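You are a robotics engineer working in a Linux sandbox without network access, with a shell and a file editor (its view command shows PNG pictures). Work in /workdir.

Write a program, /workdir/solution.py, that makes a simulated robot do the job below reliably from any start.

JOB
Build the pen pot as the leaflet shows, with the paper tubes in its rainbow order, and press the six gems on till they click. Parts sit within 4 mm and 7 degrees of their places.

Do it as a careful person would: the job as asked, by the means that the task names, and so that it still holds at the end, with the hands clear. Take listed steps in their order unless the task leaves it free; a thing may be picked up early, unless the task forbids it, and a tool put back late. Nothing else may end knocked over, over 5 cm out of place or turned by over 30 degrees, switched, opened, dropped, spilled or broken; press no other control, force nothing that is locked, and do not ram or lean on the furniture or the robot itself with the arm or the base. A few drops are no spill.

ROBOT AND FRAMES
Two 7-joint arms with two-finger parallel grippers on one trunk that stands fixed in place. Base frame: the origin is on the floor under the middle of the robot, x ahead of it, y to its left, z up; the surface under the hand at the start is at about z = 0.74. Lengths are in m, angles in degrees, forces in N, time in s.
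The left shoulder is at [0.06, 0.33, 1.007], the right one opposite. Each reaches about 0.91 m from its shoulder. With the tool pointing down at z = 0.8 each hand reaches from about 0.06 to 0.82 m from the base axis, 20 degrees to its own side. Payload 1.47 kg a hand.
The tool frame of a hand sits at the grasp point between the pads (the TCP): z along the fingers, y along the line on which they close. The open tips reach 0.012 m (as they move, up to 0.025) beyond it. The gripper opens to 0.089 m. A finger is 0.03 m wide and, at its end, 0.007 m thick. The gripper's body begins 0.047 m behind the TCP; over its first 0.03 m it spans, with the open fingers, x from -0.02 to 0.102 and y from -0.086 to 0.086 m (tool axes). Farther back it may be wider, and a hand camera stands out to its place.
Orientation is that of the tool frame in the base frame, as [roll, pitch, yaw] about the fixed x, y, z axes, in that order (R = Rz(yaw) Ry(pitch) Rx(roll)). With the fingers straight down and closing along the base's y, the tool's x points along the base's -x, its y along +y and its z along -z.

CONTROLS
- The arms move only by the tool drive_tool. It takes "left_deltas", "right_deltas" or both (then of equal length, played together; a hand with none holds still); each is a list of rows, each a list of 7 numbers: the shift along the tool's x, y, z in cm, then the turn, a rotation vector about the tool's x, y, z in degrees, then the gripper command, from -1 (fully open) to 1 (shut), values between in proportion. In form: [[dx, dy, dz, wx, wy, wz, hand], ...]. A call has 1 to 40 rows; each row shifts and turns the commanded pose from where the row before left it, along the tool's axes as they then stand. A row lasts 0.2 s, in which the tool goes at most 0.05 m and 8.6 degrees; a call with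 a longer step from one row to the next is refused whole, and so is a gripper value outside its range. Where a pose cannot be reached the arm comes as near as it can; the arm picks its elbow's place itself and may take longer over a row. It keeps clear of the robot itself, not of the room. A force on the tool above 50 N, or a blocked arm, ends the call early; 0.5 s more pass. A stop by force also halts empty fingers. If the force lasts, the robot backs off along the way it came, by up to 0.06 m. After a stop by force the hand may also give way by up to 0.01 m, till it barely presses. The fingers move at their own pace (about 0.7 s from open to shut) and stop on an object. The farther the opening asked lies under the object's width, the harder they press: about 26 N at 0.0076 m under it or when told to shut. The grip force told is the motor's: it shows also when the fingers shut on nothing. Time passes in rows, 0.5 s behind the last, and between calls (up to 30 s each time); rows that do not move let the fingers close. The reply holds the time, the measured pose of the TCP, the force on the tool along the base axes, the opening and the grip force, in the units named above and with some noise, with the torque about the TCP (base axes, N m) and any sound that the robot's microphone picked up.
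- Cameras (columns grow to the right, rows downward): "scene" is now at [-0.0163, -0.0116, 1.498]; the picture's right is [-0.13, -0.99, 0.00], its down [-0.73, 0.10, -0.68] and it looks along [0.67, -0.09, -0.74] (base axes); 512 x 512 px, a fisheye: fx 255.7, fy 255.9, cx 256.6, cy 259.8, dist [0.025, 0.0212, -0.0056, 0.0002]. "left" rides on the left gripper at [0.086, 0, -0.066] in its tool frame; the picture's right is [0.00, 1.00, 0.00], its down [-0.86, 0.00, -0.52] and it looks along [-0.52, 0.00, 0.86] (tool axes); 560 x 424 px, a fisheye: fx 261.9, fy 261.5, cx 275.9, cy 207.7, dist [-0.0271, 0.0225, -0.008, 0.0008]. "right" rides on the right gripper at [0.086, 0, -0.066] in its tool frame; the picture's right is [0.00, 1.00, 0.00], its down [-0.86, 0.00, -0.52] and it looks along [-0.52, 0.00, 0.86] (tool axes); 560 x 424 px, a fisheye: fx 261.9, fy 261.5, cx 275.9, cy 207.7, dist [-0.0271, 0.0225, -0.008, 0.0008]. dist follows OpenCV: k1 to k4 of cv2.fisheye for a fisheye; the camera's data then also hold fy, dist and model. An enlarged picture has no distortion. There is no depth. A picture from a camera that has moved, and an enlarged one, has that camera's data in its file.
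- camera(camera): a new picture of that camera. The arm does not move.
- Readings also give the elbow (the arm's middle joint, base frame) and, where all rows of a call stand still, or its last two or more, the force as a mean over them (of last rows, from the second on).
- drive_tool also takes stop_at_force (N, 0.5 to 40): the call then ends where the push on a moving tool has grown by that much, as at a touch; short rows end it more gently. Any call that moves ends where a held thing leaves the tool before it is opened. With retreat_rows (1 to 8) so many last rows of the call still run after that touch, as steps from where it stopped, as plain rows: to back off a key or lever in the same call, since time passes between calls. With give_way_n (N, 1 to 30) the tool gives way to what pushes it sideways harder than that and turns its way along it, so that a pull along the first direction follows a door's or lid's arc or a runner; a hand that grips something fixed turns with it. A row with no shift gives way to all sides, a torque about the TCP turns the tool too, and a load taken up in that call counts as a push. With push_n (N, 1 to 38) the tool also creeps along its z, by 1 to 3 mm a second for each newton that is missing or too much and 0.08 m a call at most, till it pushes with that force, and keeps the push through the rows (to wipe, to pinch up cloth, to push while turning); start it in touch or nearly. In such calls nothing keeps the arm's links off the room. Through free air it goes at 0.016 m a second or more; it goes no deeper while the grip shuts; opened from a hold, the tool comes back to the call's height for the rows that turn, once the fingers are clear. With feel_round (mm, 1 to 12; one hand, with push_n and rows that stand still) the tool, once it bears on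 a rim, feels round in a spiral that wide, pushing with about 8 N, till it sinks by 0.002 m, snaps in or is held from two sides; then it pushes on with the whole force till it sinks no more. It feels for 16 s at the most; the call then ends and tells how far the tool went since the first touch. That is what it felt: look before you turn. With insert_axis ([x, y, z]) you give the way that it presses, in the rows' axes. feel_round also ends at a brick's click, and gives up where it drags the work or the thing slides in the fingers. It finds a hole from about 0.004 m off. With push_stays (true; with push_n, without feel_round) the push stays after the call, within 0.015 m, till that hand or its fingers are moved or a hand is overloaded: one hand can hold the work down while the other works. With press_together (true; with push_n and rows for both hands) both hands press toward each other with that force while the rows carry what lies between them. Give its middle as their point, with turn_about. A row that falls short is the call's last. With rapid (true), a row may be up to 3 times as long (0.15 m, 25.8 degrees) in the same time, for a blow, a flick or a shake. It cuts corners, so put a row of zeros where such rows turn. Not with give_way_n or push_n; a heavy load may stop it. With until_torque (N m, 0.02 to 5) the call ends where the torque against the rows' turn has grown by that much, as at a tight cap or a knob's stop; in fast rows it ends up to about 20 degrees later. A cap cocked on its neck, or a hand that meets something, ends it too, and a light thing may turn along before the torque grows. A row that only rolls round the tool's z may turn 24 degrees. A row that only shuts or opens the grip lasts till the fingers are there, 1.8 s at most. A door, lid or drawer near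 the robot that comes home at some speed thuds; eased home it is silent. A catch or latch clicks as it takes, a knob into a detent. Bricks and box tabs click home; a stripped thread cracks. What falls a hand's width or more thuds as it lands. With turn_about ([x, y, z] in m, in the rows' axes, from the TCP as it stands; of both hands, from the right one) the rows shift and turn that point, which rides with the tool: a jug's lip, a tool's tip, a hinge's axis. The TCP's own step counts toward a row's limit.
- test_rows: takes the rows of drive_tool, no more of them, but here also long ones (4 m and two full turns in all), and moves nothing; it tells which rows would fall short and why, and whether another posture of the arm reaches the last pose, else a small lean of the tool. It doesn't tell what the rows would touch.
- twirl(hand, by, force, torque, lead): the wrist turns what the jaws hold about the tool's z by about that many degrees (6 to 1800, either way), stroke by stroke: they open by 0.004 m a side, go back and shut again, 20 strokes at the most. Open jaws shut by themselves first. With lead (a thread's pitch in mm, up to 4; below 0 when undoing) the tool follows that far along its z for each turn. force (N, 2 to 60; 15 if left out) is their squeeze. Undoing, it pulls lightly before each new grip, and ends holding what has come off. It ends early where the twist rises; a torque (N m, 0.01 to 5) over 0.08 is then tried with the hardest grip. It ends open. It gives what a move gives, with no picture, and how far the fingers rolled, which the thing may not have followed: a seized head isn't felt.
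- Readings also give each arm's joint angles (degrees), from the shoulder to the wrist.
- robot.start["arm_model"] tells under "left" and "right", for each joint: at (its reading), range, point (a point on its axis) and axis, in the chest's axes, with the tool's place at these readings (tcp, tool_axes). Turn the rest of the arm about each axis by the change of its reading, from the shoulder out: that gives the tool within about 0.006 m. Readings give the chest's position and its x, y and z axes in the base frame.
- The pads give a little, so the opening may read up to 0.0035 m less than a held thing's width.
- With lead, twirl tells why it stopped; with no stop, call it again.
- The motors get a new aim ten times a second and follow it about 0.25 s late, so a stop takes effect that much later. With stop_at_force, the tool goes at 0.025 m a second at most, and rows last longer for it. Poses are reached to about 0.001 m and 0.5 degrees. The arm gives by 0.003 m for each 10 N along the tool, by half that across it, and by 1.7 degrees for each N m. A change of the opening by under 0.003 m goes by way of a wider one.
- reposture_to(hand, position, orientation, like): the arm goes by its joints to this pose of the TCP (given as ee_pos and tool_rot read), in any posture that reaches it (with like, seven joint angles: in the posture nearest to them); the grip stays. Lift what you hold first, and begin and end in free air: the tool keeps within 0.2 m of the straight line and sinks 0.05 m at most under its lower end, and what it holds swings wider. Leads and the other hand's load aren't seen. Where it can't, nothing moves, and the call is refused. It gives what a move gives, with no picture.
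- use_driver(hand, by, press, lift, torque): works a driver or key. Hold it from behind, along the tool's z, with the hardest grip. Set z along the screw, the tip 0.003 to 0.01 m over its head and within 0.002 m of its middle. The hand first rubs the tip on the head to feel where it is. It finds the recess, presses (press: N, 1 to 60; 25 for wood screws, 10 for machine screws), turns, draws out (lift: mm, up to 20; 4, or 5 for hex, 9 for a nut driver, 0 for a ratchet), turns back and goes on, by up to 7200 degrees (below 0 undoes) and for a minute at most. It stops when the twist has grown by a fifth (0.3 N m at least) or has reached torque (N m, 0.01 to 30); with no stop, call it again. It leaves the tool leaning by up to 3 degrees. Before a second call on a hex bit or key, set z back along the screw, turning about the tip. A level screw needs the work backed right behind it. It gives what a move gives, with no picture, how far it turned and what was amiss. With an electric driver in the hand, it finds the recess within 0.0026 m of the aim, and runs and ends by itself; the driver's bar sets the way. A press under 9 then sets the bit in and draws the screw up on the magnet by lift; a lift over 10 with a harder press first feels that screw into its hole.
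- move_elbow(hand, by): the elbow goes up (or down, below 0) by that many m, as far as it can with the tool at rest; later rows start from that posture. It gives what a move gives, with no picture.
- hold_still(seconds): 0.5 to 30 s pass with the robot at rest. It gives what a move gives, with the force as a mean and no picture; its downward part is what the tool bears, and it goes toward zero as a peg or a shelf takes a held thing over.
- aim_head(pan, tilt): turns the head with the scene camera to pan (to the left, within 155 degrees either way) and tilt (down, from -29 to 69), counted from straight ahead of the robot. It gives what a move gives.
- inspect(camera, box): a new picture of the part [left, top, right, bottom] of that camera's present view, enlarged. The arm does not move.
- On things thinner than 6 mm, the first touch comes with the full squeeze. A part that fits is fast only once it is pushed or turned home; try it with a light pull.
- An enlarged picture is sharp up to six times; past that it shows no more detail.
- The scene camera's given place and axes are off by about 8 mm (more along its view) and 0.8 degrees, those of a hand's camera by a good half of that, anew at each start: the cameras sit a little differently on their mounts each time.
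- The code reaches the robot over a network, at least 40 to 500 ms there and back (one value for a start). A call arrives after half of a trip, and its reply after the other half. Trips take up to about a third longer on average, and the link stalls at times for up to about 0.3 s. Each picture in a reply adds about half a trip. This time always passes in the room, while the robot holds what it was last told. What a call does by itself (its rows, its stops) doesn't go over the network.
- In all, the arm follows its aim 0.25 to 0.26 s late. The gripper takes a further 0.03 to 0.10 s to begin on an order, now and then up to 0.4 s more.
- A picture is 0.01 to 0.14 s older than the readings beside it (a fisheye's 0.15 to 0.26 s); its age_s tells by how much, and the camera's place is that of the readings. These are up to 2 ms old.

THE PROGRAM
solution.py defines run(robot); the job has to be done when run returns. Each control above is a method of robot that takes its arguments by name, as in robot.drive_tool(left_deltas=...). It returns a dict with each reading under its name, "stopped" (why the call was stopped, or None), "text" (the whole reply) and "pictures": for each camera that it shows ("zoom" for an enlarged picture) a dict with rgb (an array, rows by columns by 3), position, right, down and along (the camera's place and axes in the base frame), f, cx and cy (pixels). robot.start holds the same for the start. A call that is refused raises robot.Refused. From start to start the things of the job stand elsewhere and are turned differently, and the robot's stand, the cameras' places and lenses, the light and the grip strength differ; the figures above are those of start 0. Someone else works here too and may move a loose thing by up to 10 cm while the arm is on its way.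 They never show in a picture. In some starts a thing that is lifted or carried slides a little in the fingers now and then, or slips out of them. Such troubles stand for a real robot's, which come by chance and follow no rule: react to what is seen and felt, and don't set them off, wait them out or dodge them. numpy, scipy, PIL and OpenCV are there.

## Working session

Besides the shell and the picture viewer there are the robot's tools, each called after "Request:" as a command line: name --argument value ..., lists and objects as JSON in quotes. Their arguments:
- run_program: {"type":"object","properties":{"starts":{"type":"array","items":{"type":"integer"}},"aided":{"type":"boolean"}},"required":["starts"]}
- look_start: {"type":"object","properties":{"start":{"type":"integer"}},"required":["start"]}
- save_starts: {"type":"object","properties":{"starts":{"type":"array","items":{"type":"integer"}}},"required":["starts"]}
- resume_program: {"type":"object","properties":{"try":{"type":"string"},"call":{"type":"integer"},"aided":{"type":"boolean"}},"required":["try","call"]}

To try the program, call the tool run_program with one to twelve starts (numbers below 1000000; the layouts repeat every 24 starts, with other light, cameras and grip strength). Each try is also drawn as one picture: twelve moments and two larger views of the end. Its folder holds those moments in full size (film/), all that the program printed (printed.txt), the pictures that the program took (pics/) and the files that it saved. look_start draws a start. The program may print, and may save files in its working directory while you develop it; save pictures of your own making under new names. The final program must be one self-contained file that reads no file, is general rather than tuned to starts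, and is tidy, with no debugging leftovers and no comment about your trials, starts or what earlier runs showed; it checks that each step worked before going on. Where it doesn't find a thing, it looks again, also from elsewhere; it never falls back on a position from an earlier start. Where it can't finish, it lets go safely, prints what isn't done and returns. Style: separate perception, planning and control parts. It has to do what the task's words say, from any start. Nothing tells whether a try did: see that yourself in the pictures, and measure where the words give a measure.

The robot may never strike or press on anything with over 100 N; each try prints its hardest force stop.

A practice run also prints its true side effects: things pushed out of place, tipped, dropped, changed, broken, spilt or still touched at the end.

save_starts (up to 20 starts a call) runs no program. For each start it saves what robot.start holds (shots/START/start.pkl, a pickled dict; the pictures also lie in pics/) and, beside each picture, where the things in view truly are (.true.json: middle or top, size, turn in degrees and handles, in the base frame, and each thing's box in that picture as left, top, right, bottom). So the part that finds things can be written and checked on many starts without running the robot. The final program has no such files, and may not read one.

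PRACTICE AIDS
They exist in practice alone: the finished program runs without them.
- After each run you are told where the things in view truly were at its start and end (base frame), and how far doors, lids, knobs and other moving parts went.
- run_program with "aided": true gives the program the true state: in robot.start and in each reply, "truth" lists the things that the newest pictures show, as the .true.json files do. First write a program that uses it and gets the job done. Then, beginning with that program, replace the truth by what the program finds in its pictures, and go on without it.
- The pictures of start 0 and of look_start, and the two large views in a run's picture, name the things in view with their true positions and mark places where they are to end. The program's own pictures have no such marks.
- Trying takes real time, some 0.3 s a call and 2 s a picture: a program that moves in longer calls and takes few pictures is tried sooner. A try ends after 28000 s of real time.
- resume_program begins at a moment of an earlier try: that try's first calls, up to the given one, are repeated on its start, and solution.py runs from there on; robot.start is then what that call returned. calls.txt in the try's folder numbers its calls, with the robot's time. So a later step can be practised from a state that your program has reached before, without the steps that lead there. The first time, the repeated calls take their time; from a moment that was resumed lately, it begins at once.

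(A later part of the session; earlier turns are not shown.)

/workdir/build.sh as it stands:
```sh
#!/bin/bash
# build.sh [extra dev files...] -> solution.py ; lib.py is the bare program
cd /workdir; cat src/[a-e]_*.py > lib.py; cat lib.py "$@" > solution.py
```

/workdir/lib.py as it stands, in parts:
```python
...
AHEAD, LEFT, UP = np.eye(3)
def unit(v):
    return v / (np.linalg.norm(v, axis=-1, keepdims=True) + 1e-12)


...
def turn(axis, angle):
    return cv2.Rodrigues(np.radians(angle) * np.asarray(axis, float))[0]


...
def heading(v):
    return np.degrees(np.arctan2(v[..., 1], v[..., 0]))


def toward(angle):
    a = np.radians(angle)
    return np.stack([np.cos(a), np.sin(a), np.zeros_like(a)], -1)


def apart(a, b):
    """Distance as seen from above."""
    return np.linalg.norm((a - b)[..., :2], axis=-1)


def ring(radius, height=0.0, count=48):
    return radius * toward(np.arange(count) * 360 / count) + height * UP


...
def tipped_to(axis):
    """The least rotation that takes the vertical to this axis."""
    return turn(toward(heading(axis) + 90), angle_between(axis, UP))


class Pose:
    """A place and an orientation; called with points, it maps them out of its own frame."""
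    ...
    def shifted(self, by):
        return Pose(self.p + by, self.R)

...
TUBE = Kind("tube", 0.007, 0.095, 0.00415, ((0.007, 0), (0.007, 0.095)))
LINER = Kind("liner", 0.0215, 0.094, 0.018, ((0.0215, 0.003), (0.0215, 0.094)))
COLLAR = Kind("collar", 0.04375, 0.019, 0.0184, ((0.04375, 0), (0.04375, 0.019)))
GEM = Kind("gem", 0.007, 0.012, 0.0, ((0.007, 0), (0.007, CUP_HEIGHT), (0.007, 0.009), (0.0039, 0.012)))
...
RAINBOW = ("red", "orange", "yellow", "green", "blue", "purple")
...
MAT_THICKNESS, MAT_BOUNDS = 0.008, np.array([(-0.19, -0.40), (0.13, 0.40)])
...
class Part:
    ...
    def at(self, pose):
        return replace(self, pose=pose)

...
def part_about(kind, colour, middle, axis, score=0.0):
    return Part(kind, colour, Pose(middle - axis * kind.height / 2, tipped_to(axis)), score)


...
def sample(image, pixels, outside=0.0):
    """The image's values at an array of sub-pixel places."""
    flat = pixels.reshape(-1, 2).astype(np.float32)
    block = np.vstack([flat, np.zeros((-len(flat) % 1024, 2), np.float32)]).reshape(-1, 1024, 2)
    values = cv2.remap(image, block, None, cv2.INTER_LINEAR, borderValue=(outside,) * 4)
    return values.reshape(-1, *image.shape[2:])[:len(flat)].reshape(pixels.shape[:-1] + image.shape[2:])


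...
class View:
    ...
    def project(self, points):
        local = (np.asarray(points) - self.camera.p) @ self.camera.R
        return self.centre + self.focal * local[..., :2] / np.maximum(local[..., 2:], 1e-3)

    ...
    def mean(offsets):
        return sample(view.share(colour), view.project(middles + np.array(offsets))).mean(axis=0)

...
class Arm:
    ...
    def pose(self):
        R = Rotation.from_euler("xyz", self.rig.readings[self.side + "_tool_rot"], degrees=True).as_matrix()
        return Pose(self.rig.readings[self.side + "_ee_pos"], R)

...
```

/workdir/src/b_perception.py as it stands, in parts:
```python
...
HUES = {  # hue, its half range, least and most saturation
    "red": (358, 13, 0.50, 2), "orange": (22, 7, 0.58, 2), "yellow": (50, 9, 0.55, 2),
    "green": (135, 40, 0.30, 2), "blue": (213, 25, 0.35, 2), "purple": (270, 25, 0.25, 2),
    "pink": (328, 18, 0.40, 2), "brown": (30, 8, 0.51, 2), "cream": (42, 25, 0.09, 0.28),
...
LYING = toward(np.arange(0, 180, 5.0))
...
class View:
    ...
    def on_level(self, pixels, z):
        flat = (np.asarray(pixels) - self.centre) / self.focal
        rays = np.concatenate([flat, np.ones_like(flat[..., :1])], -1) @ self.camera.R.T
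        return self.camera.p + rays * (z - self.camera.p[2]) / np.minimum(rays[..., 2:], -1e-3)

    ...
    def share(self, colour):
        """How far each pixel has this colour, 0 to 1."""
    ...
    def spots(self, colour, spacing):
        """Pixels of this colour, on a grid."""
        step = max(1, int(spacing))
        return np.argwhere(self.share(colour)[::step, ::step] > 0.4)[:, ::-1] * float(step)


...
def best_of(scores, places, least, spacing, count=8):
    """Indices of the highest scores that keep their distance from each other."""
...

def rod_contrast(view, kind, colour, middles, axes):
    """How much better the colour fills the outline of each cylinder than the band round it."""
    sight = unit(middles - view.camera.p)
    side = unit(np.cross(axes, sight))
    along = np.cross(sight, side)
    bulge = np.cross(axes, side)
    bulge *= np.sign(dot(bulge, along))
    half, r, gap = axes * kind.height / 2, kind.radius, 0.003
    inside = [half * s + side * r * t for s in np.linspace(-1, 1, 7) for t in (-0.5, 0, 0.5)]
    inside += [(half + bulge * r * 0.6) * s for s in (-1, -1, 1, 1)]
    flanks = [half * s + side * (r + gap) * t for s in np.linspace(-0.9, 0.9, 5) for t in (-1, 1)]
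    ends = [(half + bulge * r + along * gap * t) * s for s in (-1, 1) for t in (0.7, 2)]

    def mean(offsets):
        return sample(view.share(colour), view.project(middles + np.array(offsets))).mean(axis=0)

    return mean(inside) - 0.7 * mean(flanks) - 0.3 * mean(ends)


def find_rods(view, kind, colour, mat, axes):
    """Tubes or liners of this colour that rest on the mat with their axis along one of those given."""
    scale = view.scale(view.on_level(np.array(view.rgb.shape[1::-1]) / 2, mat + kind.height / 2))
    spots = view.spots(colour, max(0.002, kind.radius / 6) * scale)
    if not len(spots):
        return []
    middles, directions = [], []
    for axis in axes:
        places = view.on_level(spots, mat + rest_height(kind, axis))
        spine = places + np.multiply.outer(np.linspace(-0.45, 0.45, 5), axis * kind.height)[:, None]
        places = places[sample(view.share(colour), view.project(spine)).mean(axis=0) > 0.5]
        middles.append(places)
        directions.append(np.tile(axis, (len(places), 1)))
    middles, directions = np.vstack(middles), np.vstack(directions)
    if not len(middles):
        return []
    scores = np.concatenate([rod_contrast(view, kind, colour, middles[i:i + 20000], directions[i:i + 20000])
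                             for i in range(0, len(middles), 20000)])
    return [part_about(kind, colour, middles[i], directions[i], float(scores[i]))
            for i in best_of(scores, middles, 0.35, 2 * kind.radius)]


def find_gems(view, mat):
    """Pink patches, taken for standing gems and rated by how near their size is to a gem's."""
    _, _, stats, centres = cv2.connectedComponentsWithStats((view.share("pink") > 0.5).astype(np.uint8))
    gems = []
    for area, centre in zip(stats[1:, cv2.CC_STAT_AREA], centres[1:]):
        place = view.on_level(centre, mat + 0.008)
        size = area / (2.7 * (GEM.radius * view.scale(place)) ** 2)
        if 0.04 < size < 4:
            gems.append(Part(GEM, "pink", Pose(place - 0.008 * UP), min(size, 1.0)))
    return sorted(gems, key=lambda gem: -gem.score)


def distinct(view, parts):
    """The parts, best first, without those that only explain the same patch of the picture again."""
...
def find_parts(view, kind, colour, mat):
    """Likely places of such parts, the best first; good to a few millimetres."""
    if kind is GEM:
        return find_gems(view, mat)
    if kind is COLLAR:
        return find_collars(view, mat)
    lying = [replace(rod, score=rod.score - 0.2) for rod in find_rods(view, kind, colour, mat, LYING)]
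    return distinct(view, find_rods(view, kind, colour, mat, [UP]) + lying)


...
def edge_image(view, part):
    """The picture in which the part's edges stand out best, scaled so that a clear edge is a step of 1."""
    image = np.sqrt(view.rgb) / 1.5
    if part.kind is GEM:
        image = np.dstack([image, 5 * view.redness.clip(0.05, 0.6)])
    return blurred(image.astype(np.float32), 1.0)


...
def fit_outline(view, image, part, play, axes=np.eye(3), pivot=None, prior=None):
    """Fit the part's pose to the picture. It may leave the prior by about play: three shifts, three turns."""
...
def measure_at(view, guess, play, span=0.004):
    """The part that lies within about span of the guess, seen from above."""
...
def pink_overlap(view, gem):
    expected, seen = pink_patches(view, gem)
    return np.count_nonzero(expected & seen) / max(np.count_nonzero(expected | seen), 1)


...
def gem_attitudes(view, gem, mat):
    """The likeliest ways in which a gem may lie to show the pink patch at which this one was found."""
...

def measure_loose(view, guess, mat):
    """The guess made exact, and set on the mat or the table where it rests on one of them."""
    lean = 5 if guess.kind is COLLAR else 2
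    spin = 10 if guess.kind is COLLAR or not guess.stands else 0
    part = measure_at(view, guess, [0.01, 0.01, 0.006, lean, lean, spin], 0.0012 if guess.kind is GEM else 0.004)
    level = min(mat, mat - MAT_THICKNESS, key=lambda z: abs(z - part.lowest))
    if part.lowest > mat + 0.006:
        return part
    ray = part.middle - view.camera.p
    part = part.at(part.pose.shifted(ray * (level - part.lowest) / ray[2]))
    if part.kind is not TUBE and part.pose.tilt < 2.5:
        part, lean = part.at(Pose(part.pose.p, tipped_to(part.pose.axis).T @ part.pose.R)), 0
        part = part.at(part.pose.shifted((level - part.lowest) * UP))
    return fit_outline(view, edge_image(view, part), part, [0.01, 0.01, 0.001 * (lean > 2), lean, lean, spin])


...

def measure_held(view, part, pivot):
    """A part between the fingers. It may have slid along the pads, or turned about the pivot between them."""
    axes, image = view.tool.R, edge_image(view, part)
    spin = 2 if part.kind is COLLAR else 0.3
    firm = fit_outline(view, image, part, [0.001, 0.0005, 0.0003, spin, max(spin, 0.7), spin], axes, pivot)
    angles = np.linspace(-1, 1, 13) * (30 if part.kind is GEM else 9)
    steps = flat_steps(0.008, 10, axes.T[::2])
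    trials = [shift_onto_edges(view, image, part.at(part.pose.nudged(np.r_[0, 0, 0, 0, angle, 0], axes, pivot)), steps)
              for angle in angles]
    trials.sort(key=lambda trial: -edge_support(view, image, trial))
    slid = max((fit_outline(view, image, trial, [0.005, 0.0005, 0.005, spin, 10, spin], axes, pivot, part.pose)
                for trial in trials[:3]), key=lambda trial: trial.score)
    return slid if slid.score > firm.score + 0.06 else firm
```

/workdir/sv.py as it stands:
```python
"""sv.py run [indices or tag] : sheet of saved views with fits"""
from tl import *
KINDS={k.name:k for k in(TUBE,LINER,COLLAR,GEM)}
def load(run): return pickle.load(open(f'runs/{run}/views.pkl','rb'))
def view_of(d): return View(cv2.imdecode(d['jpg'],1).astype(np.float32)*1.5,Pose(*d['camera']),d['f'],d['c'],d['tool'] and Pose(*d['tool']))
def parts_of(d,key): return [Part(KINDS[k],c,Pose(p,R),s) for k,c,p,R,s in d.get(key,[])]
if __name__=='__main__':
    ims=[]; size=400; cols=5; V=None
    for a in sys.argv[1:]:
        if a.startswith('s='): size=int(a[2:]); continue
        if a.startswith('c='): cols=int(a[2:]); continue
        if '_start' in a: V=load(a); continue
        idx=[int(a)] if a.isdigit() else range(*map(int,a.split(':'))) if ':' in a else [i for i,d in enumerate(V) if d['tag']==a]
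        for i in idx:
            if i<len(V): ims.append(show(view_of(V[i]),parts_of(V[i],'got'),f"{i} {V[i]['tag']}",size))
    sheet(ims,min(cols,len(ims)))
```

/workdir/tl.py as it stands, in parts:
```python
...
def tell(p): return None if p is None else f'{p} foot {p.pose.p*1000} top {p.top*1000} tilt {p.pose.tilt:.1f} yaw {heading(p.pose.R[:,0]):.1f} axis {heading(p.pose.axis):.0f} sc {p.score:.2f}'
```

```bash
cd /workdir && grep -n "sight None\|trying again" runs/018_start*/printed.txt | head -40; sed -n 1,40p runs/018_start1/printed.txt
```

```text
runs/018_start1/printed.txt:27:[ 119.9 #77]   v25 sight None 
runs/018_start1/printed.txt:28:the green tube is not where it was seen; trying again
runs/018_start1/printed.txt:33:[ 137.6 #91]   v29 sight None 
runs/018_start1/printed.txt:34:the green tube is not where it was seen; trying again
runs/018_start1/printed.txt:46:[ 175.8 #121]   v37 sight None 
runs/018_start1/printed.txt:47:the blue tube is not where it was seen; trying again
runs/018_start1/printed.txt:51:[ 195.7 #136]   v40 sight None 
runs/018_start1/printed.txt:52:the blue tube is not where it was seen; trying again
runs/018_start1/printed.txt:57:[ 211.6 #150]   v44 sight None 
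runs/018_start1/printed.txt:58:the blue tube is not where it was seen; trying again
runs/018_start1/printed.txt:82:the fingers did not close on the purple tube as they should; trying again
runs/018_start1/printed.txt:87:the fingers did not close on the purple tube as they should; trying again
runs/018_start1/printed.txt:92:the fingers did not close on the purple tube as they should; trying again
runs/018_start1/printed.txt:124:[ 432.5 #320]   v88 sight None 
runs/018_start1/printed.txt:125:the green tube is not where it was seen; trying again
runs/018_start1/printed.txt:143:[ 496.5 #372]   v105 sight None 
runs/018_start1/printed.txt:144:the green tube is not where it was seen; trying again
runs/018_start1/printed.txt:162:[ 560.7 #424]   v122 sight None 
runs/018_start1/printed.txt:163:the green tube is not where it was seen; trying again
runs/018_start1/printed.txt:180:[ 612.9 #468]   v135 sight None 
runs/018_start1/printed.txt:181:the blue tube is not where it was seen; trying again
runs/018_start1/printed.txt:185:[ 625.9 #480]   v138 sight None 
runs/018_start1/printed.txt:186:the blue tube is not where it was seen; trying again
runs/018_start1/printed.txt:207:[ 699.3 #538]   v158 sight None 
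runs/018_start1/printed.txt:208:the blue tube is not where it was seen; trying again
runs/018_start1/printed.txt:229:[ 770.5 #596]   v178 sight None 
runs/018_start1/printed.txt:230:the blue tube is not where it was seen; trying again
runs/018_start1/printed.txt:251:[ 841.7 #654]   v198 sight None 
runs/018_start1/printed.txt:252:the blue tube is not where it was seen; trying again
runs/018_start1/printed.txt:273:[ 913.1 #712]   v218 sight None 
runs/018_start1/printed.txt:274:the blue tube is not where it was seen; trying again
runs/018_start1/printed.txt:295:[ 986.2 #770]   v238 sight None 
runs/018_start1/printed.txt:296:the blue tube is not where it was seen; trying again
runs/018_start1/printed.txt:317:[1058.7 #828]   v258 sight None 
runs/018_start1/printed.txt:318:the blue tube is not where it was seen; trying again
runs/018_start2/printed.txt:37:[ 180.4 #107]   v32 sight None 
runs/018_start2/printed.txt:38:the blue tube is not where it was seen; trying again
runs/018_start2/printed.txt:50:[ 239.2 #144]   v40 sight None 
runs/018_start2/printed.txt:51:the purple tube is not where it was seen; trying again
runs/018_start2/printed.txt:55:[ 261.7 #159]   v43 sight None 
[   9.0 #7]   v0 notice 19  
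[  53.9 #30] calib [72, 72, 72, 72, 63, 72, 72, 72, 70, 62] base [645.1 -54.9 748.1] -0.01 misfit 0.10 [(array([-3.8,  2.6,  3. ]), array([ 1. , -3.9, -1.9])), (array([-3.1, -0.1,  3.4]), array([-3.2,  1.2,  1.9]))]
[  53.9 #30]   v11 notice 19  
[  53.9 #30] STEP 0 red tube foot[ 711.7 -191.3  748.1] top[ 711.7 -191.3  843.1] tilt 0.0 yaw 0.0 sc 0.86
[  60.6 #33]   v12 notice 20 NEW gem[ 758.6 -275.4]:0.98 
[  62.6 #35]   v13 sight red tube foot[ 710.4 -194.5  748.1] top[ 710.  -194.8  843.1] tilt 0.3 yaw -0.0 sc 0.99 d_top[ 1.8 -0.1  0. ] d_foot[2.2 0.2 0. ]
[  66.9 #37]   took right twist 18 lean 12 open 0.0137 direct
[  69.3 #39]   v14 measure_held red tube foot[646.3 -96.3 875.5] top[643.6 -97.6 970.5] tilt 1.8 yaw 0.0 sc 0.86 d_top[-0.9 -0.7  0.3] d_foot[1.8 0.6 0.4]
[  74.8 #42]   guarded from [ 0.1  0.2 13.4] to [-0.7  0.3 -0.4] F [-0.1, -0.3, 0.3] twist 7
[  77.2 #45]   v15 measure_at red tube foot[645.2 -84.4 762.2] top[645.3 -84.3 857.2] tilt 0.1 yaw -0.0 sc 0.98 d_top[0.2 0.2 2. ] d_foot[0.1 0.2 2. ]
[  77.2 #45] STEP 1 orange tube foot[ 643.5 -192.7  748.1] top[ 643.5 -192.7  843.1] tilt 0.0 yaw 0.0 sc 0.94
[  79.1 #47]   v16 notice 19 NEW green tube[ 709.7 -262. ]:0.90 purple tube[ 641.3 -327. ]:0.98 GONE green tube[ 714.5 -255.5]:0.70 purple tube[ 640.8 -318.1]:0.63
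[  81.2 #49]   v17 sight orange tube foot[ 640.7 -195.   748.1] top[ 640.5 -195.1  843.1] tilt 0.2 yaw 0.0 sc 1.00 d_top[ 0.7 -1.7  0. ] d_foot[ 0.9 -1.5  0. ]
[  85.5 #51]   took right twist 17 lean 6 open 0.0141 direct
[  88.0 #53]   v18 measure_held orange tube foot[667.5 -90.7 876.9] top[665.9 -91.9 971.9] tilt 1.2 yaw -0.0 sc 0.84 d_top[-0.5 -0.4  0.5] d_foot[1.1 0.9 0.5]
[  93.4 #56]   guarded from [-0.2  0.4 13.4] to [ 0.  -0.5 -0.6] F [-0.3, -0.2, 0.2] twist 7
[  95.8 #59]   v19 measure_at orange tube foot[660.3 -80.9 761.5] top[660.6 -80.8 856.5] tilt 0.2 yaw -0.0 sc 0.96 d_top[ 0.7 -0.2  1.4] d_foot[ 0.4 -0.4  1.4]
[  95.8 #59] STEP 2 yellow tube foot[ 643.4 -255.7  748.1] top[ 643.4 -255.7  843.1] tilt 0.0 yaw 0.0 sc 0.78
[  98.1 #61]   v20 notice 18 NEW green tube[ 711.7 -270.3]:0.52 GONE green tube[ 709.7 -262. ]:0.90
[ 100.2 #63]   v21 sight yellow tube foot[ 640.3 -259.6  748.1] top[ 640.2 -259.7  843.1] tilt 0.1 yaw 0.0 sc 1.00 d_top[2.  0.2 0. ] d_foot[2.1 0.4 0. ]
[ 104.5 #65]   took right twist 23 lean 6 open 0.0133 direct
[ 107.5 #67]   v22 measure_held yellow tube foot[684.8 -76.5 878.2] top[683.1 -77.4 973.1] tilt 1.2 yaw -0.0 sc 0.85 d_top[ 0.  -0.2  0.4] d_foot[1.7 1.2 0.4]
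[ 112.9 #70]   guarded from [-0.1  0.5 12.9] to [-0.9  0.9 -1.1] F [-0.1, -0.1, -0.4] twist 7
[ 115.3 #73]   v23 measure_at yellow tube foot[671.3 -69.2 762.2] top[671.5 -69.1 857.2] tilt 0.1 yaw -0.0 sc 1.00 d_top[0.8 0.6 2.1] d_foot[0.5 0.5 2.1]
[ 115.3 #73] STEP 3 green tube foot[ 711.7 -270.3  748.1] top[ 711.7 -270.3  843.1] tilt 0.0 yaw 0.0 sc 0.52
[ 117.8 #75]   v24 notice 17 NEW green tube[ 698.6 -264.2]:0.62 GONE green tube[ 711.7 -270.3]:0.52
[ 119.9 #77]   v25 sight None 
the green tube is not where it was seen; trying again
[ 125.8 #85]   v26 notice 16 NEW green tube[ 714.5 -255.5]:0.83 blue tube[ 714.5 -319.3]:0.75 purple tube[ 648.7 -321.6]:0.81 GONE blue tube[ 710.6 -327.1]:0.74 purple tube[ 640.9 -325.9]:0.87 gem[ 758.5 -275.1]:1.00
[ 125.8 #85] STEP 3 green tube foot[ 714.5 -255.5  748.1] top[ 714.5 -255.5  843.1] tilt 0.0 yaw 0.0 sc 0.83
[ 131.5 #87]   v27 notice 16 NEW blue tube[ 709.  -326.9]:0.99 gem[ 758.7 -275.8]:1.00 GONE green tube[ 714.5 -255.5]:0.83 blue tube[ 714.5 -319.3]:0.75
[ 135.2 #89]   v28 sight green tube foot[640.4  85.4 748.1] top[639.8  85.1 843.1] tilt 0.4 yaw -0.0 sc 0.94 d_top[4.  3.5 0. ] d_foot[4.6 3.8 0. ]
[ 137.6 #91]   v29 sight None 
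the green tube is not where it was seen; trying again
[ 143.4 #99]   v30 notice 15 NEW green tube[ 714.5 -255.5]:0.82 blue tube[ 714.5 -319.3]:0.76 GONE blue tube[ 709.  -326.9]:0.99 gem[ 758.7 -275.8]:1.00
[ 143.4 #99] STEP 3 green tube foot[ 714.5 -255.5  748.1] top[ 714.5 -255.5  843.1] tilt 0.0 yaw 0.0 sc 0.82
[ 149.2 #101]   v31 notice 15 NEW blue tube[ 708.5 -325.5]:1.00 gem[ 758.3 -275.5]:1.00 GONE green tube[ 714.5 -255.5]:0.82 blue tube[ 714.5 -319.3]:0.76
[ 151.2 #103]   v32 sight green tube foot[ 710.6 -259.6  748.1] top[ 710.2 -259.7  843.1] tilt 0.2 yaw -0.0 sc 0.99 d_top[-4.3 -4.2  0. ] d_foot[-4.  -4.1  0. ]
[ 153.6 #105]   v33 sight green tube foot[ 710.7 -259.7  748.1] top[ 710.2 -259.7  843.1] tilt 0.3 yaw -0.0 sc 0.97 d_top[ 0. -0. -0.] d_foot[ 0.1 -0.1 -0. ]
[ 157.9 #107]   took right twist 9 lean 12 open 0.0138 direct
```

```bash
cd /workdir && python sv.py 018_start1 12 13 14 15 24 25 29 37 s=380 c=4; sed -n 76,95p runs/018_start1/printed.txt | cut -c1-250
```

```text
[ 280.8 #203]   guarded from [-0.4 -1.3 13.5] to [-0.  -0.2  0. ] F [-0.3, -1.1, -0.7] twist -26
[ 283.2 #206]   v60 measure_at blue tube foot[671.4 -40.  762.5] top[671.9 -40.  857.5] tilt 0.3 yaw -0.0 sc 1.00 d_top[1.1 0.1 2.4] d_foot[0.7 0.1 2.4]
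[ 283.2 #206] STEP 5 purple tube foot[ 638.  -324.6  748.1] top[ 638.  -324.6  843.1] tilt 0.0 yaw 0.0 sc 1.00
[ 286.1 #208]   v61 notice 13 NEW purple tube[ 627.1 -323.9]:0.75 GONE purple tube[ 638.  -324.6]:1.00
[ 288.1 #210]   v62 sight purple tube foot[ 642.5 -324.6  748.1] top[ 639.9 -324.8  843.1] tilt 1.6 yaw -0.0 sc 0.89 d_top[12.8 -0.8 -0. ] d_foot[15.4 -0.7  0. ]
[ 290.7 #212]   v63 sight purple tube foot[ 642.1 -324.8  755.1] top[ 640.3 -324.8  850.1] tilt 1.1 yaw -0.0 sc 0.58 d_top[ 0.4 -0.1  7. ] d_foot[-0.4 -0.1  7. ]
the fingers did not close on the purple tube as they should; trying again
[ 301.0 #223]   v64 notice 15 NEW purple tube[ 648.7 -321.6]:0.83 green tube[635.8  81.5]:0.76 blue tube[703.4 209.9]:0.88 
[ 301.0 #223] STEP 5 purple tube foot[ 648.7 -321.6  748.1] top[ 648.7 -321.6  843.1] tilt 0.0 yaw 0.0 sc 0.83
[ 306.3 #225]   v65 notice 15 NEW purple tube[ 637.9 -324.2]:0.93 GONE purple tube[ 648.7 -321.6]:0.83
[ 308.4 #227]   v66 sight purple tube foot[ 642.5 -324.3  755.3] top[ 640.9 -324.8  850.3] tilt 1.0 yaw -0.0 sc 0.58 d_top[ 3.  -0.6  7.1] d_foot[ 4.5 -0.1  7.1]
the fingers did not close on the purple tube as they should; trying again
[ 318.8 #238]   v67 notice 15 NEW purple tube[ 648.7 -321.6]:0.82 
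[ 318.8 #238] STEP 5 purple tube foot[ 648.7 -321.6  748.1] top[ 648.7 -321.6  843.1] tilt 0.0 yaw 0.0 sc 0.82
[ 324.1 #240]   v68 notice 15 NEW purple tube[ 637.  -324.5]:0.89 GONE purple tube[ 648.7 -321.6]:0.82
[ 326.1 #242]   v69 sight purple tube foot[ 642.3 -324.6  756.7] top[ 640.9 -325.   851.7] tilt 0.9 yaw -0.0 sc 0.54 d_top[ 3.9 -0.5  8.6] d_foot[ 5.3 -0.1  8.6]
the fingers did not close on the purple tube as they should; trying again
[ 336.8 #253]   v70 notice 15 NEW purple tube[ 648.7 -321.6]:0.82 
[ 336.8 #253] STEP 5 purple tube foot[ 648.7 -321.6  748.1] top[ 648.7 -321.6  843.1] tilt 0.0 yaw 0.0 sc 0.82
[ 342.1 #255]   v71 notice 15 NEW purple tube[ 637.9 -323.4]:0.90 GONE purple tube[ 648.7 -321.6]:0.82
```

View /workdir/v/b.png

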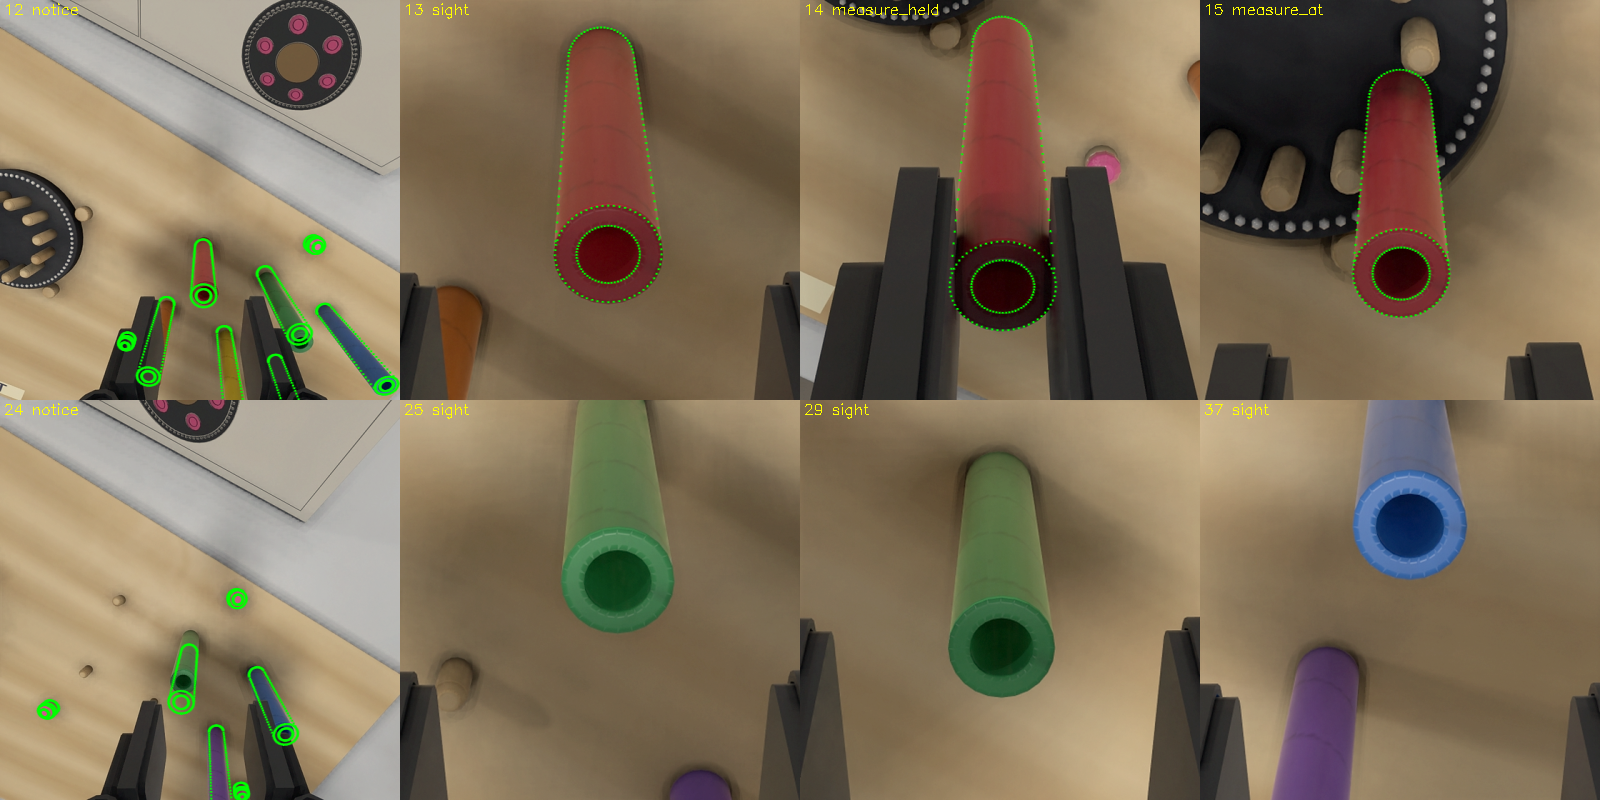

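```bash
cd /workdir && cat runs/018_start7/printed.txt | cut -c1-250; cut -c1-420 runs/018_start7/calls.txt | tail -12; cat kin.py | head -60
```

```text
[   7.1 #7]   v0 notice 20  
the left arm did not get through: it fell short
Traceback (most recent call last):
  File "solution.py", line 1759, in run
    try: _run(robot)
         ~~~~^^^^^^^
  File "solution.py", line 1684, in run
    builder.use(None)
    ~~~~~~~~~~~^^^^^^
  File "solution.py", line 1406, in use
    arm.park(self.bench)
    ~~~~~~~~^^^^^^^^^^^^
  File "solution.py", line 1377, in park
    self.follow([drawn_in(bench, self.side, self.aim.shifted(0.06 * UP), self.opening)], rest=0)
    ~~~~~~~~~~~^^^^^^^^^^^^^^^^^^^^^^^^^^^^^^^^^^^^^^^^^^^^^^^^^^^^^^^^^^^^^^^^^^^^^^^^^^^^^^^^^
  File "solution.py", line 1338, in follow
    raise Trouble(f"the {self.side} arm did not get through: {reply['stopped'] or 'it fell short'}")
<run_path>.Trouble: the left arm did not get through: it fell short
[  25.3 #16] end
5 7.4 s inspect
6 7.5 s inspect
7 7.7 s inspect
8 13.8 s drive_tool
9 13.9 s inspect
10 17.5 s drive_tool
11 17.6 s inspect
12 20.1 s drive_tool
13 20.2 s inspect
14 23.1 s drive_tool
15 24.0 s drive_tool
16 25.3 s drive_tool
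import numpy as np, pickle, math
from scipy.spatial.transform import Rotation as Rot
def axrot(a,t):
    x,y,z=a;c=math.cos(t);s=math.sin(t);C=1-c
    return np.array([[c+x*x*C,x*y*C-z*s,x*z*C+y*s],[y*x*C+z*s,c+y*y*C,y*z*C-x*s],[z*x*C-y*s,z*y*C+x*s,c+z*z*C]])
class Kin:
    def __init__(s,m,chest):
        s.at=np.radians(m['at']);s.lim=np.radians(m['range']);s.pt=np.array(m['point'])+chest
        s.ax=np.array(m['axis']);s.ax/=np.linalg.norm(s.ax,axis=1)[:,None]
        s.tcp=np.array(m['tcp'])+chest;s.R=np.array(m['tool_axes']).T
    def fk(s,q):
        R=np.eye(3);t=np.zeros(3);P=[];A=[]
        for i in range(7):
            p=R@s.pt[i]+t;P.append(p);A.append(R@s.ax[i])
            R=R@axrot(s.ax[i],q[i]-s.at[i]);t=p-R@s.pt[i]
        return R@s.tcp+t,R@s.R,np.array(P),np.array(A)
```

```bash
cd /workdir && cat > /tmp/c.py <<'E'
from sv import *
for run in ('018_start1','018_start2','018_start5'):
    V=load(run); out={}
    for d in V:
        if d['tag']=='sight' and d['got'] and d['got'][0][4]>.9 and d['got'][0][0]=='tube':
            v=view_of(d); p=parts_of(d,'got')[0]
            eye=unit((v.camera.p-p.top)*(1,1,0))
            row=[]
            for pts in (p.pose(ring(.0056,.095,12)),p.pose(ring(.002,.095,6)),*[np.array([p.pose.p+h*UP+turn(UP,a)@eye*.007 for a in(-40,0,40)]) for h in(.08,.05,.02)]):
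                c=sample(v.rgb,v.project(pts)).mean(0); h=cv2.cvtColor(c[None,None].astype(np.float32),cv2.COLOR_RGB2HSV)[0,0]; row.append(f'{h[0]:4.0f} {h[1]:.2f} {h[2]:3.0f}')
            out.setdefault(p.colour,[]).append(' | '.join(row))
    for c,r in out.items():
        for x in r[:2]: print(run,f'{c:7s}',x)
E
PYTHONPATH=. python /tmp/c.py
```

```text
Traceback (most recent call last):
  File "/tmp/c.py", line 1, in <module>
    from sv import *
  File "/workdir/sv.py", line 2, in <module>
    from tl import *
  File "/workdir/tl.py", line 1, in <module>
    from lib import *
  File "/workdir/lib.py", line 13, in <module>
    import cv2
ModuleNotFoundError: No module named 'cv2'
```

```bash
cd /workdir && cp /tmp/c.py x1.py && python x1.py; python - <<'E'
import pickle,numpy as np
s=pickle.load(open('shots/7/start.pkl','rb')); m=s['arm_model']['left']; print(m['range']); print(np.round(m['axis'],2))
E
ls runs/018_start7/film runs/018_start7/pics
```

```text
018_start1 red      357 0.70  86 |  358 0.97  61 |    8 0.66 114 |   10 0.67 118 |   12 0.67 106
018_start1 red      358 0.68 141 |  359 0.96  40 |   10 0.66 129 |   11 0.65 134 |   16 0.62 122
018_start1 orange    22 0.77 115 |   16 1.00  84 |   23 0.78 148 |   23 0.77 151 |   23 0.74 133
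018_start1 orange    23 0.78 128 |   12 0.99  35 |   23 0.73 141 |   23 0.72 144 |   24 0.70 125
018_start1 yellow    48 0.76 105 |   45 1.00  81 |   45 0.78 134 |   44 0.75 138 |   43 0.74 127
018_start1 yellow    48 0.74 143 |   45 1.00  78 |   44 0.70 149 |   43 0.70 152 |   42 0.68 131
018_start1 green    132 0.52  82 |  128 0.88  25 |   88 0.46  89 |   82 0.45  90 |   77 0.46  82
018_start1 green    132 0.57  67 |  131 0.92  38 |  102 0.47  81 |   98 0.48  81 |   87 0.48  72
018_start1 blue     217 0.66  91 |  223 0.98  63 |  223 0.41 103 |  225 0.36 101 |  229 0.22  83
018_start1 blue     219 0.60 138 |  222 0.98  59 |  232 0.24 101 |  231 0.21  99 |    0 0.00   0
018_start2 red      358 0.68 103 |  359 0.96  39 |    8 0.64 134 |    9 0.65 137 |   11 0.66 123
018_start2 red      358 0.70 120 |  359 0.95  56 |    8 0.69 115 |   11 0.67 119 |   15 0.65 111
018_start2 orange    22 0.76 126 |   16 0.99  50 |   23 0.74 149 |   23 0.72 152 |   23 0.69 137
018_start2 orange    23 0.79 135 |   16 1.00  60 |   23 0.73 145 |   23 0.74 146 |   24 0.73 130
018_start2 yellow    47 0.75 126 |   46 0.99  40 |   44 0.75 145 |   43 0.73 150 |   41 0.70 139
018_start2 yellow    48 0.78 136 |   43 1.00  60 |   44 0.73 152 |   43 0.73 154 |   42 0.73 136
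018_start2 green      0 0.00   0 |    0 0.00   0 |    0 0.00   0 |  114 0.47  61 |  110 0.53  58
018_start2 green    130 0.53  82 |  132 0.88  50 |   98 0.44  99 |   90 0.45 101 |   80 0.44  91
018_start2 blue     217 0.66 123 |  222 0.91  52 |  230 0.28 104 |  234 0.22 101 |  270 0.10  85
018_start2 blue     217 0.65  82 |  224 0.95  35 |  225 0.40  94 |  226 0.34  92 |  232 0.20  78
018_start2 purple   266 0.53 106 |  261 0.82  73 |  285 0.39 109 |  291 0.36 107 |  309 0.31  93
018_start2 purple   266 0.52 119 |  261 0.82  68 |  287 0.37 108 |  294 0.33 106 |  317 0.30  97
018_start5 red      359 0.64 168 |  359 0.89  54 |   12 0.64 134 |   13 0.63 138 |   15 0.62 128
[[-175.0, 175.0], [-116.0, 118.0], [-175.0, 175.0], [-3.0, 181.0], [-175.0, 175.0], [-95.0, 178.0], [-175.0, 175.0]]
[[ 0.    0.   -1.  ]
 [ 0.59  0.81  0.  ]
 [ 0.35 -0.26 -0.9 ]
 [ 0.37  0.92 -0.12]
 [-0.91  0.38  0.17]
 [ 0.39  0.92  0.  ]
 [ 0.   -0.    1.  ]]
runs/018_start7/film:
00_0s.png
01_6s.png
02_6s.png
03_7s.png
04_7s.png
05_14s.png
06_14s.png
07_20s.png
08_20s.png
09_25s.png
10_25s.png
11_25s.png

runs/018_start7/pics:
000_left.json
000_left.png
000_right.json
000_right.png
000_scene.json
000_scene.png
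005_scene.json
005_scene.png
006_zoom.json
006_zoom.png
007_zoom.json
007_zoom.png
008_zoom.json
008_zoom.png
011_zoom.json
011_zoom.png
013_zoom.json
013_zoom.png
016_zoom.json
016_zoom.png
```

View /workdir/runs/018_start7/film.png

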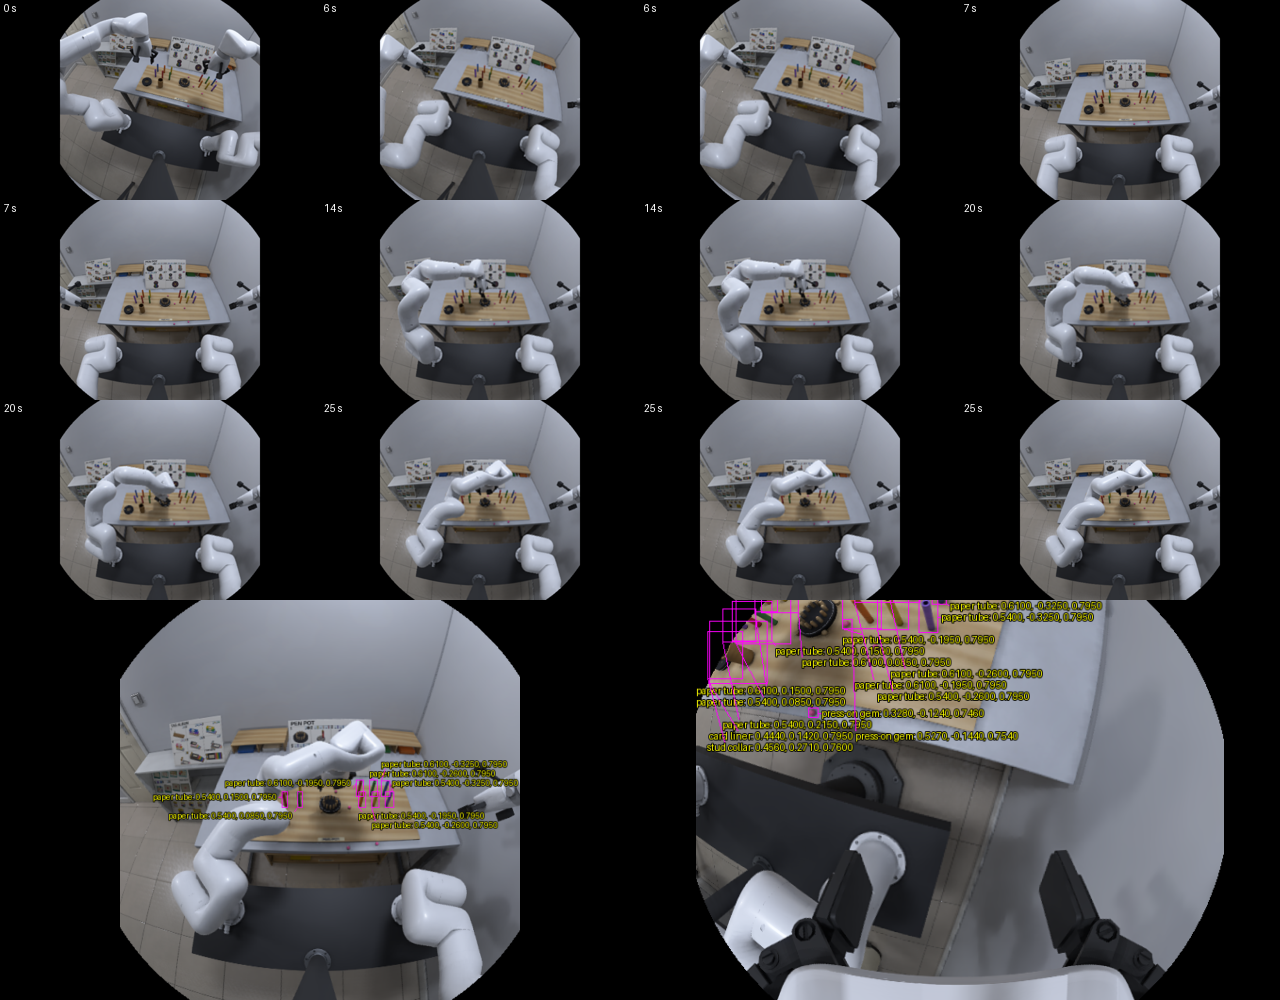

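```bash
cd /workdir && python - <<'E'
import re
p='src/b_perception.py'; s=open(p).read()
s=s.replace('''    "red": (358, 13, 0.50, 2), "orange": (22, 7, 0.58, 2), "yellow": (50, 9, 0.55, 2),
    "green": (135, 40, 0.30, 2), "blue": (213, 25, 0.35, 2), "purple": (270, 25, 0.25, 2),''','''    "red": (0, 14, 0.50, 2), "orange": (22, 7, 0.58, 2), "yellow": (49, 9, 0.55, 2),
    "green": (120, 50, 0.30, 2), "blue": (218, 25, 0.22, 2), "purple": (278, 28, 0.25, 2),''')
old=s[s.index('def find_rods('):s.index('def find_gems(')]
new='''def top_contrast(view, kind, colour, tops):
    """How much better the colour fills the top of each standing cylinder than the band beyond it."""
    face = ring((kind.radius + kind.bore) / 2, 0, 8)[:, None]
    beyond = (kind.radius + 0.003) * toward(heading(tops - view.camera.p) + np.linspace(-90, 90, 5)[:, None])
    inside, outside = (sample(view.share(colour), view.project(tops + offsets)) for offsets in (face, beyond))
    return inside.mean(axis=0) - outside.mean(axis=0)


def rod_spots(view, kind, colour, mat):
    scale = view.scale(view.on_level(np.array(view.rgb.shape[1::-1]) / 2, mat + kind.height / 2))
    return view.spots(colour, max(0.002, kind.radius / 6) * scale)


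def find_standing(view, kind, colour, mat):
    """Upright tubes or liners. Their sides mirror the mat when seen from above, so the tops count double."""
    tops = view.on_level(rod_spots(view, kind, colour, mat), mat + kind.height)
    if not len(tops):
        return []
    middles = tops - kind.height / 2 * UP
    scores = (top_contrast(view, kind, colour, tops) + rod_contrast(view, kind, colour, middles, UP)) / 2
    return [part_about(kind, colour, middles[i], UP, float(scores[i]))
            for i in best_of(scores, middles, 0.35, 2 * kind.radius)]


def find_lying(view, kind, colour, mat):
    """Tubes or liners that lie on their sides."""
    places = view.on_level(rod_spots(view, kind, colour, mat), mat + kind.radius)
    rods = []
    for axis in LYING if len(places) else ():
        spine = places + np.multiply.outer(np.linspace(-0.45, 0.45, 5), axis * kind.height)[:, None]
        middles = places[sample(view.share(colour), view.project(spine)).mean(axis=0) > 0.5]
        if len(middles):
            scores = rod_contrast(view, kind, colour, middles, axis)
            rods += [(scores[i], middles[i], axis) for i in best_of(scores, middles, 0.35, 2 * kind.radius, 4)]
    if not rods:
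        return []
    scores, middles, axes = map(np.array, zip(*rods))
    return [part_about(kind, colour, middles[i], axes[i], float(scores[i]))
            for i in best_of(scores, middles, 0.35, 2 * kind.radius)]


'''
s=s.replace(old,new)
s=s.replace('''    lying = [replace(rod, score=rod.score - 0.2) for rod in find_rods(view, kind, colour, mat, LYING)]
    return distinct(view, find_rods(view, kind, colour, mat, [UP]) + lying)''','''    lying = [replace(rod, score=rod.score - 0.2) for rod in find_lying(view, kind, colour, mat)]
    return distinct(view, find_standing(view, kind, colour, mat) + lying)''')
s=s.replace('''    half, r, gap = axes * kind.height / 2, kind.radius, 0.003
''','''    half, r, gap = axis * kind.height / 2, kind.radius, 0.003
''').replace('def rod_contrast(view, kind, colour, middles, axes):','def rod_contrast(view, kind, colour, middles, axis):').replace('side = unit(np.cross(axes, sight))','side = unit(np.cross(axis, sight))').replace('bulge = np.cross(axes, side)','bulge = np.cross(axis, side)')
old=s[s.index('def measure_loose('):s.index('def measure_held(')]
new='''def on_floor(view, part, level):
    """The part moved along the line of sight until it rests on this level."""
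    ray = part.middle - view.camera.p
    return part.at(part.pose.shifted(ray * (level - part.lowest) / ray[2]))


def measure_loose(view, guess, mat):
    """The guess made exact, and set on the mat or the table where it rests on one of them."""
    lean = 5 if guess.kind is COLLAR else 2
    spin = 10 if guess.kind is COLLAR or not guess.stands else 0
    rise = 0 if guess.kind in (TUBE, LINER) and guess.stands else 0.006
    part = measure_at(view, guess, [0.01, 0.01, rise, lean, lean, spin], 0.0012 if guess.kind is GEM else 0.004)
    if part.lowest > mat + 0.006:
        return part
    level = min(mat, mat - MAT_THICKNESS, key=lambda z: abs(z - part.lowest))
    part = on_floor(view, part, level)
    if part.kind is not TUBE and part.pose.tilt < 2.5:
        part, lean = part.at(Pose(part.pose.p, tipped_to(part.pose.axis).T @ part.pose.R)), 0
        part = part.at(part.pose.shifted((level - part.lowest) * UP))
    return fit_outline(view, edge_image(view, part), part, [0.01, 0.01, 0.001 * (lean > 2), lean, lean, spin])


def sight(view, like, mat, within):
    """The part of this kind and colour that lies nearest to where it was thought to be, or None."""
    kind, colour = like.kind, like.colour
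    if kind in (TUBE, LINER):
        groups = [find(view, kind, colour, mat) for find in (find_standing, find_lying)]
    else:
        groups = [[part for part in find_parts(view, kind, colour, mat) if part.score > 0.1]]
    guesses = []
    for group in groups:
        near = [part for part in group if apart(part.middle, like.middle) < within]
        guesses += sorted(near, key=lambda part: apart(part.middle, like.middle) / 0.1 - part.score)[:1]
    if kind is LINER:
        guesses += [on_floor(view, guess, mat - MAT_THICKNESS) for guess in guesses]
    if kind is GEM and guesses:
        guesses = gem_attitudes(view, guesses[0], mat)
    parts = [measure_loose(view, guess, mat) for guess in guesses]
    if kind is GEM:
        parts = [replace(part, score=(part.score + pink_overlap(view, part)) / 2) for part in parts]
    return max((part for part in parts if part.score > 0.4), key=lambda part: part.score, default=None)


'''
s=s.replace(old,new)
open(p,'w').write(s)
E
./build.sh dev.py; cat > x2.py <<'E'
from sv import *
B={'018_start1':(.645,-.055),'018_start2':(.645,-.055),'018_start5':(.695,.045)}
for run,(bx,by) in B.items():
    V=load(run); T=np.array([(bx+x,by+s*y,.843) for x in(-.005,.065) for y in(.14,.205,.27) for s in(-1,1)])
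    es=[];t=time.time();n=0
    for i,d in enumerate(V):
        if d['tag']=='sight':
            like=parts_of(d,'like')[0]; v=view_of(d); r=sight(v,like,.748,.025); n+=1
            if like.kind is not TUBE: print(run,i,tell(r)); continue
            dl=apart(T,like.top).min()
            if r is None: print(run,i,'None',like,f'{dl*1000:.0f}'); continue
            e=(r.top-T[apart(T,r.top).argmin()])*1000; es.append([*e,r.pose.tilt,r.score])
            if np.abs(e).max()>1.2 or r.score<.85: print(run,i,like,e,f'{r.score:.2f} tilt {r.pose.tilt:.1f} like off {dl*1000:.0f}')
    if es: print(run,len(es),np.mean(es,0),np.std(es,0),f'{(time.time()-t)/n:.2f}s')
    es=[]
    for i,d in enumerate(V):
        if d['tag']=='notice' and d['tool']:
            v=view_of(d)
            for c in RAINBOW:
                for r in find_parts(v,TUBE,c,.748):
                    dd=apart(T,r.top).min()
                    if r.score>.5 and dd<.03: es.append(dd*1000)
    print('wide',len(es),np.percentile(es,[50,80,90,95,100]) if es else '')
E
python x2.py; cat test_survey.py | head -40
```

```text
018_start1 34 [-0.2  0.2  0.1  0.8  0.9] [0.3 0.2 0.1 0.6 0. ] 0.11s
wide 95 [ 1.7 18.7 20.7 26.  26.5]
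018_start2 26 None green tube 52
018_start2 105 None blue tube 40
018_start2 33 [-0.2  0.2  0.1  0.6  1. ] [0.2 0.1 0.1 0.6 0. ] 0.09s
wide 48 [ 1.2  6.6 13.2 19.  25.2]
018_start5 13 None
018_start5 8 [-0.5  0.1  0.   0.3  1. ] [0.1 0.1 0.  0.1 0. ] 0.08s
wide 72 [ 4.  18.2 26.1 27.2 28.7]
from lib import *
import pickle,time,sys
np.set_printoptions(precision=3,suppress=True,linewidth=170)
def asview(z,g=1): return View(z['rgb'].astype(np.float32)*g,Pose(z['position'],np.stack([z['right'],z['down'],z['along']],1)),z['f'],(z['cx'],z['cy']))
ims=[]
for s in (0,2,3,6,7,10,29,35):
    log=pickle.load(open(f'runs/008_start{s}/log.pkl','rb')); t0=time.time()
    corners=np.array([[x,y,z] for x in(.28,.95) for y in(-.62,.62) for z in(.74,.8)])
    v=stitch([asview(l[1]) for l in log[1:4]],corners,1000)
    v.rgb*=150/np.median(v.rgb[...,1][v.rgb[...,1]>0])
    B=find_base(v,.748); g=white_balance(v,B); v=View(v.rgb*g,v.camera,v.focal,v.centre)
    L=find_leaflet(v,B); print(s,B,g,L and (L.foot.p-B,heading(L.foot.R[:,0]).round(1),round(L.half_width,3)))
    im=v.rgb.clip(0,255).astype(np.uint8)[:,:,::-1].copy()
    if L: cv2.polylines(im,[v.project(L.foot([[0,-L.half_width,0],[0,L.half_width,0],[L.HEIGHT*L.SLOPE,L.half_width,L.HEIGHT],[L.HEIGHT*L.SLOPE,-L.half_width,L.HEIGHT]])).astype(np.int32)],True,(0,255,0))
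    out=''
    for k,c,n in [(TUBE,c,2) for c in RAINBOW]+[(LINER,'brown',1),(COLLAR,'black',1),(GEM,'pink',6)]:
        ps=[p for p in find_parts(v,k,c,.748) if -.25<p.middle[0]-B[0]<.3 and abs(p.middle[1]-B[1])<.6 and not(L and L.hides(v.camera.p,p.pose.p+.008*UP))]
        out+=f' {c}:'+','.join(f'{p.score:.2f}{"" if p.stands else "L"}' for p in ps[:n+2])
        for p in ps[:n]:
            cv2.polylines(im,[cv2.convexHull(v.project(p.pose(k.hull)).astype(np.int32))],True,(255,255,0))
    print('   ',out,round(time.time()-t0,1))
    ims.append(cv2.resize(im,(1000,380),interpolation=cv2.INTER_AREA))
cv2.imwrite('v/b.png',np.vstack([np.hstack(ims[i:i+2]) for i in range(0,8,2)]))
```

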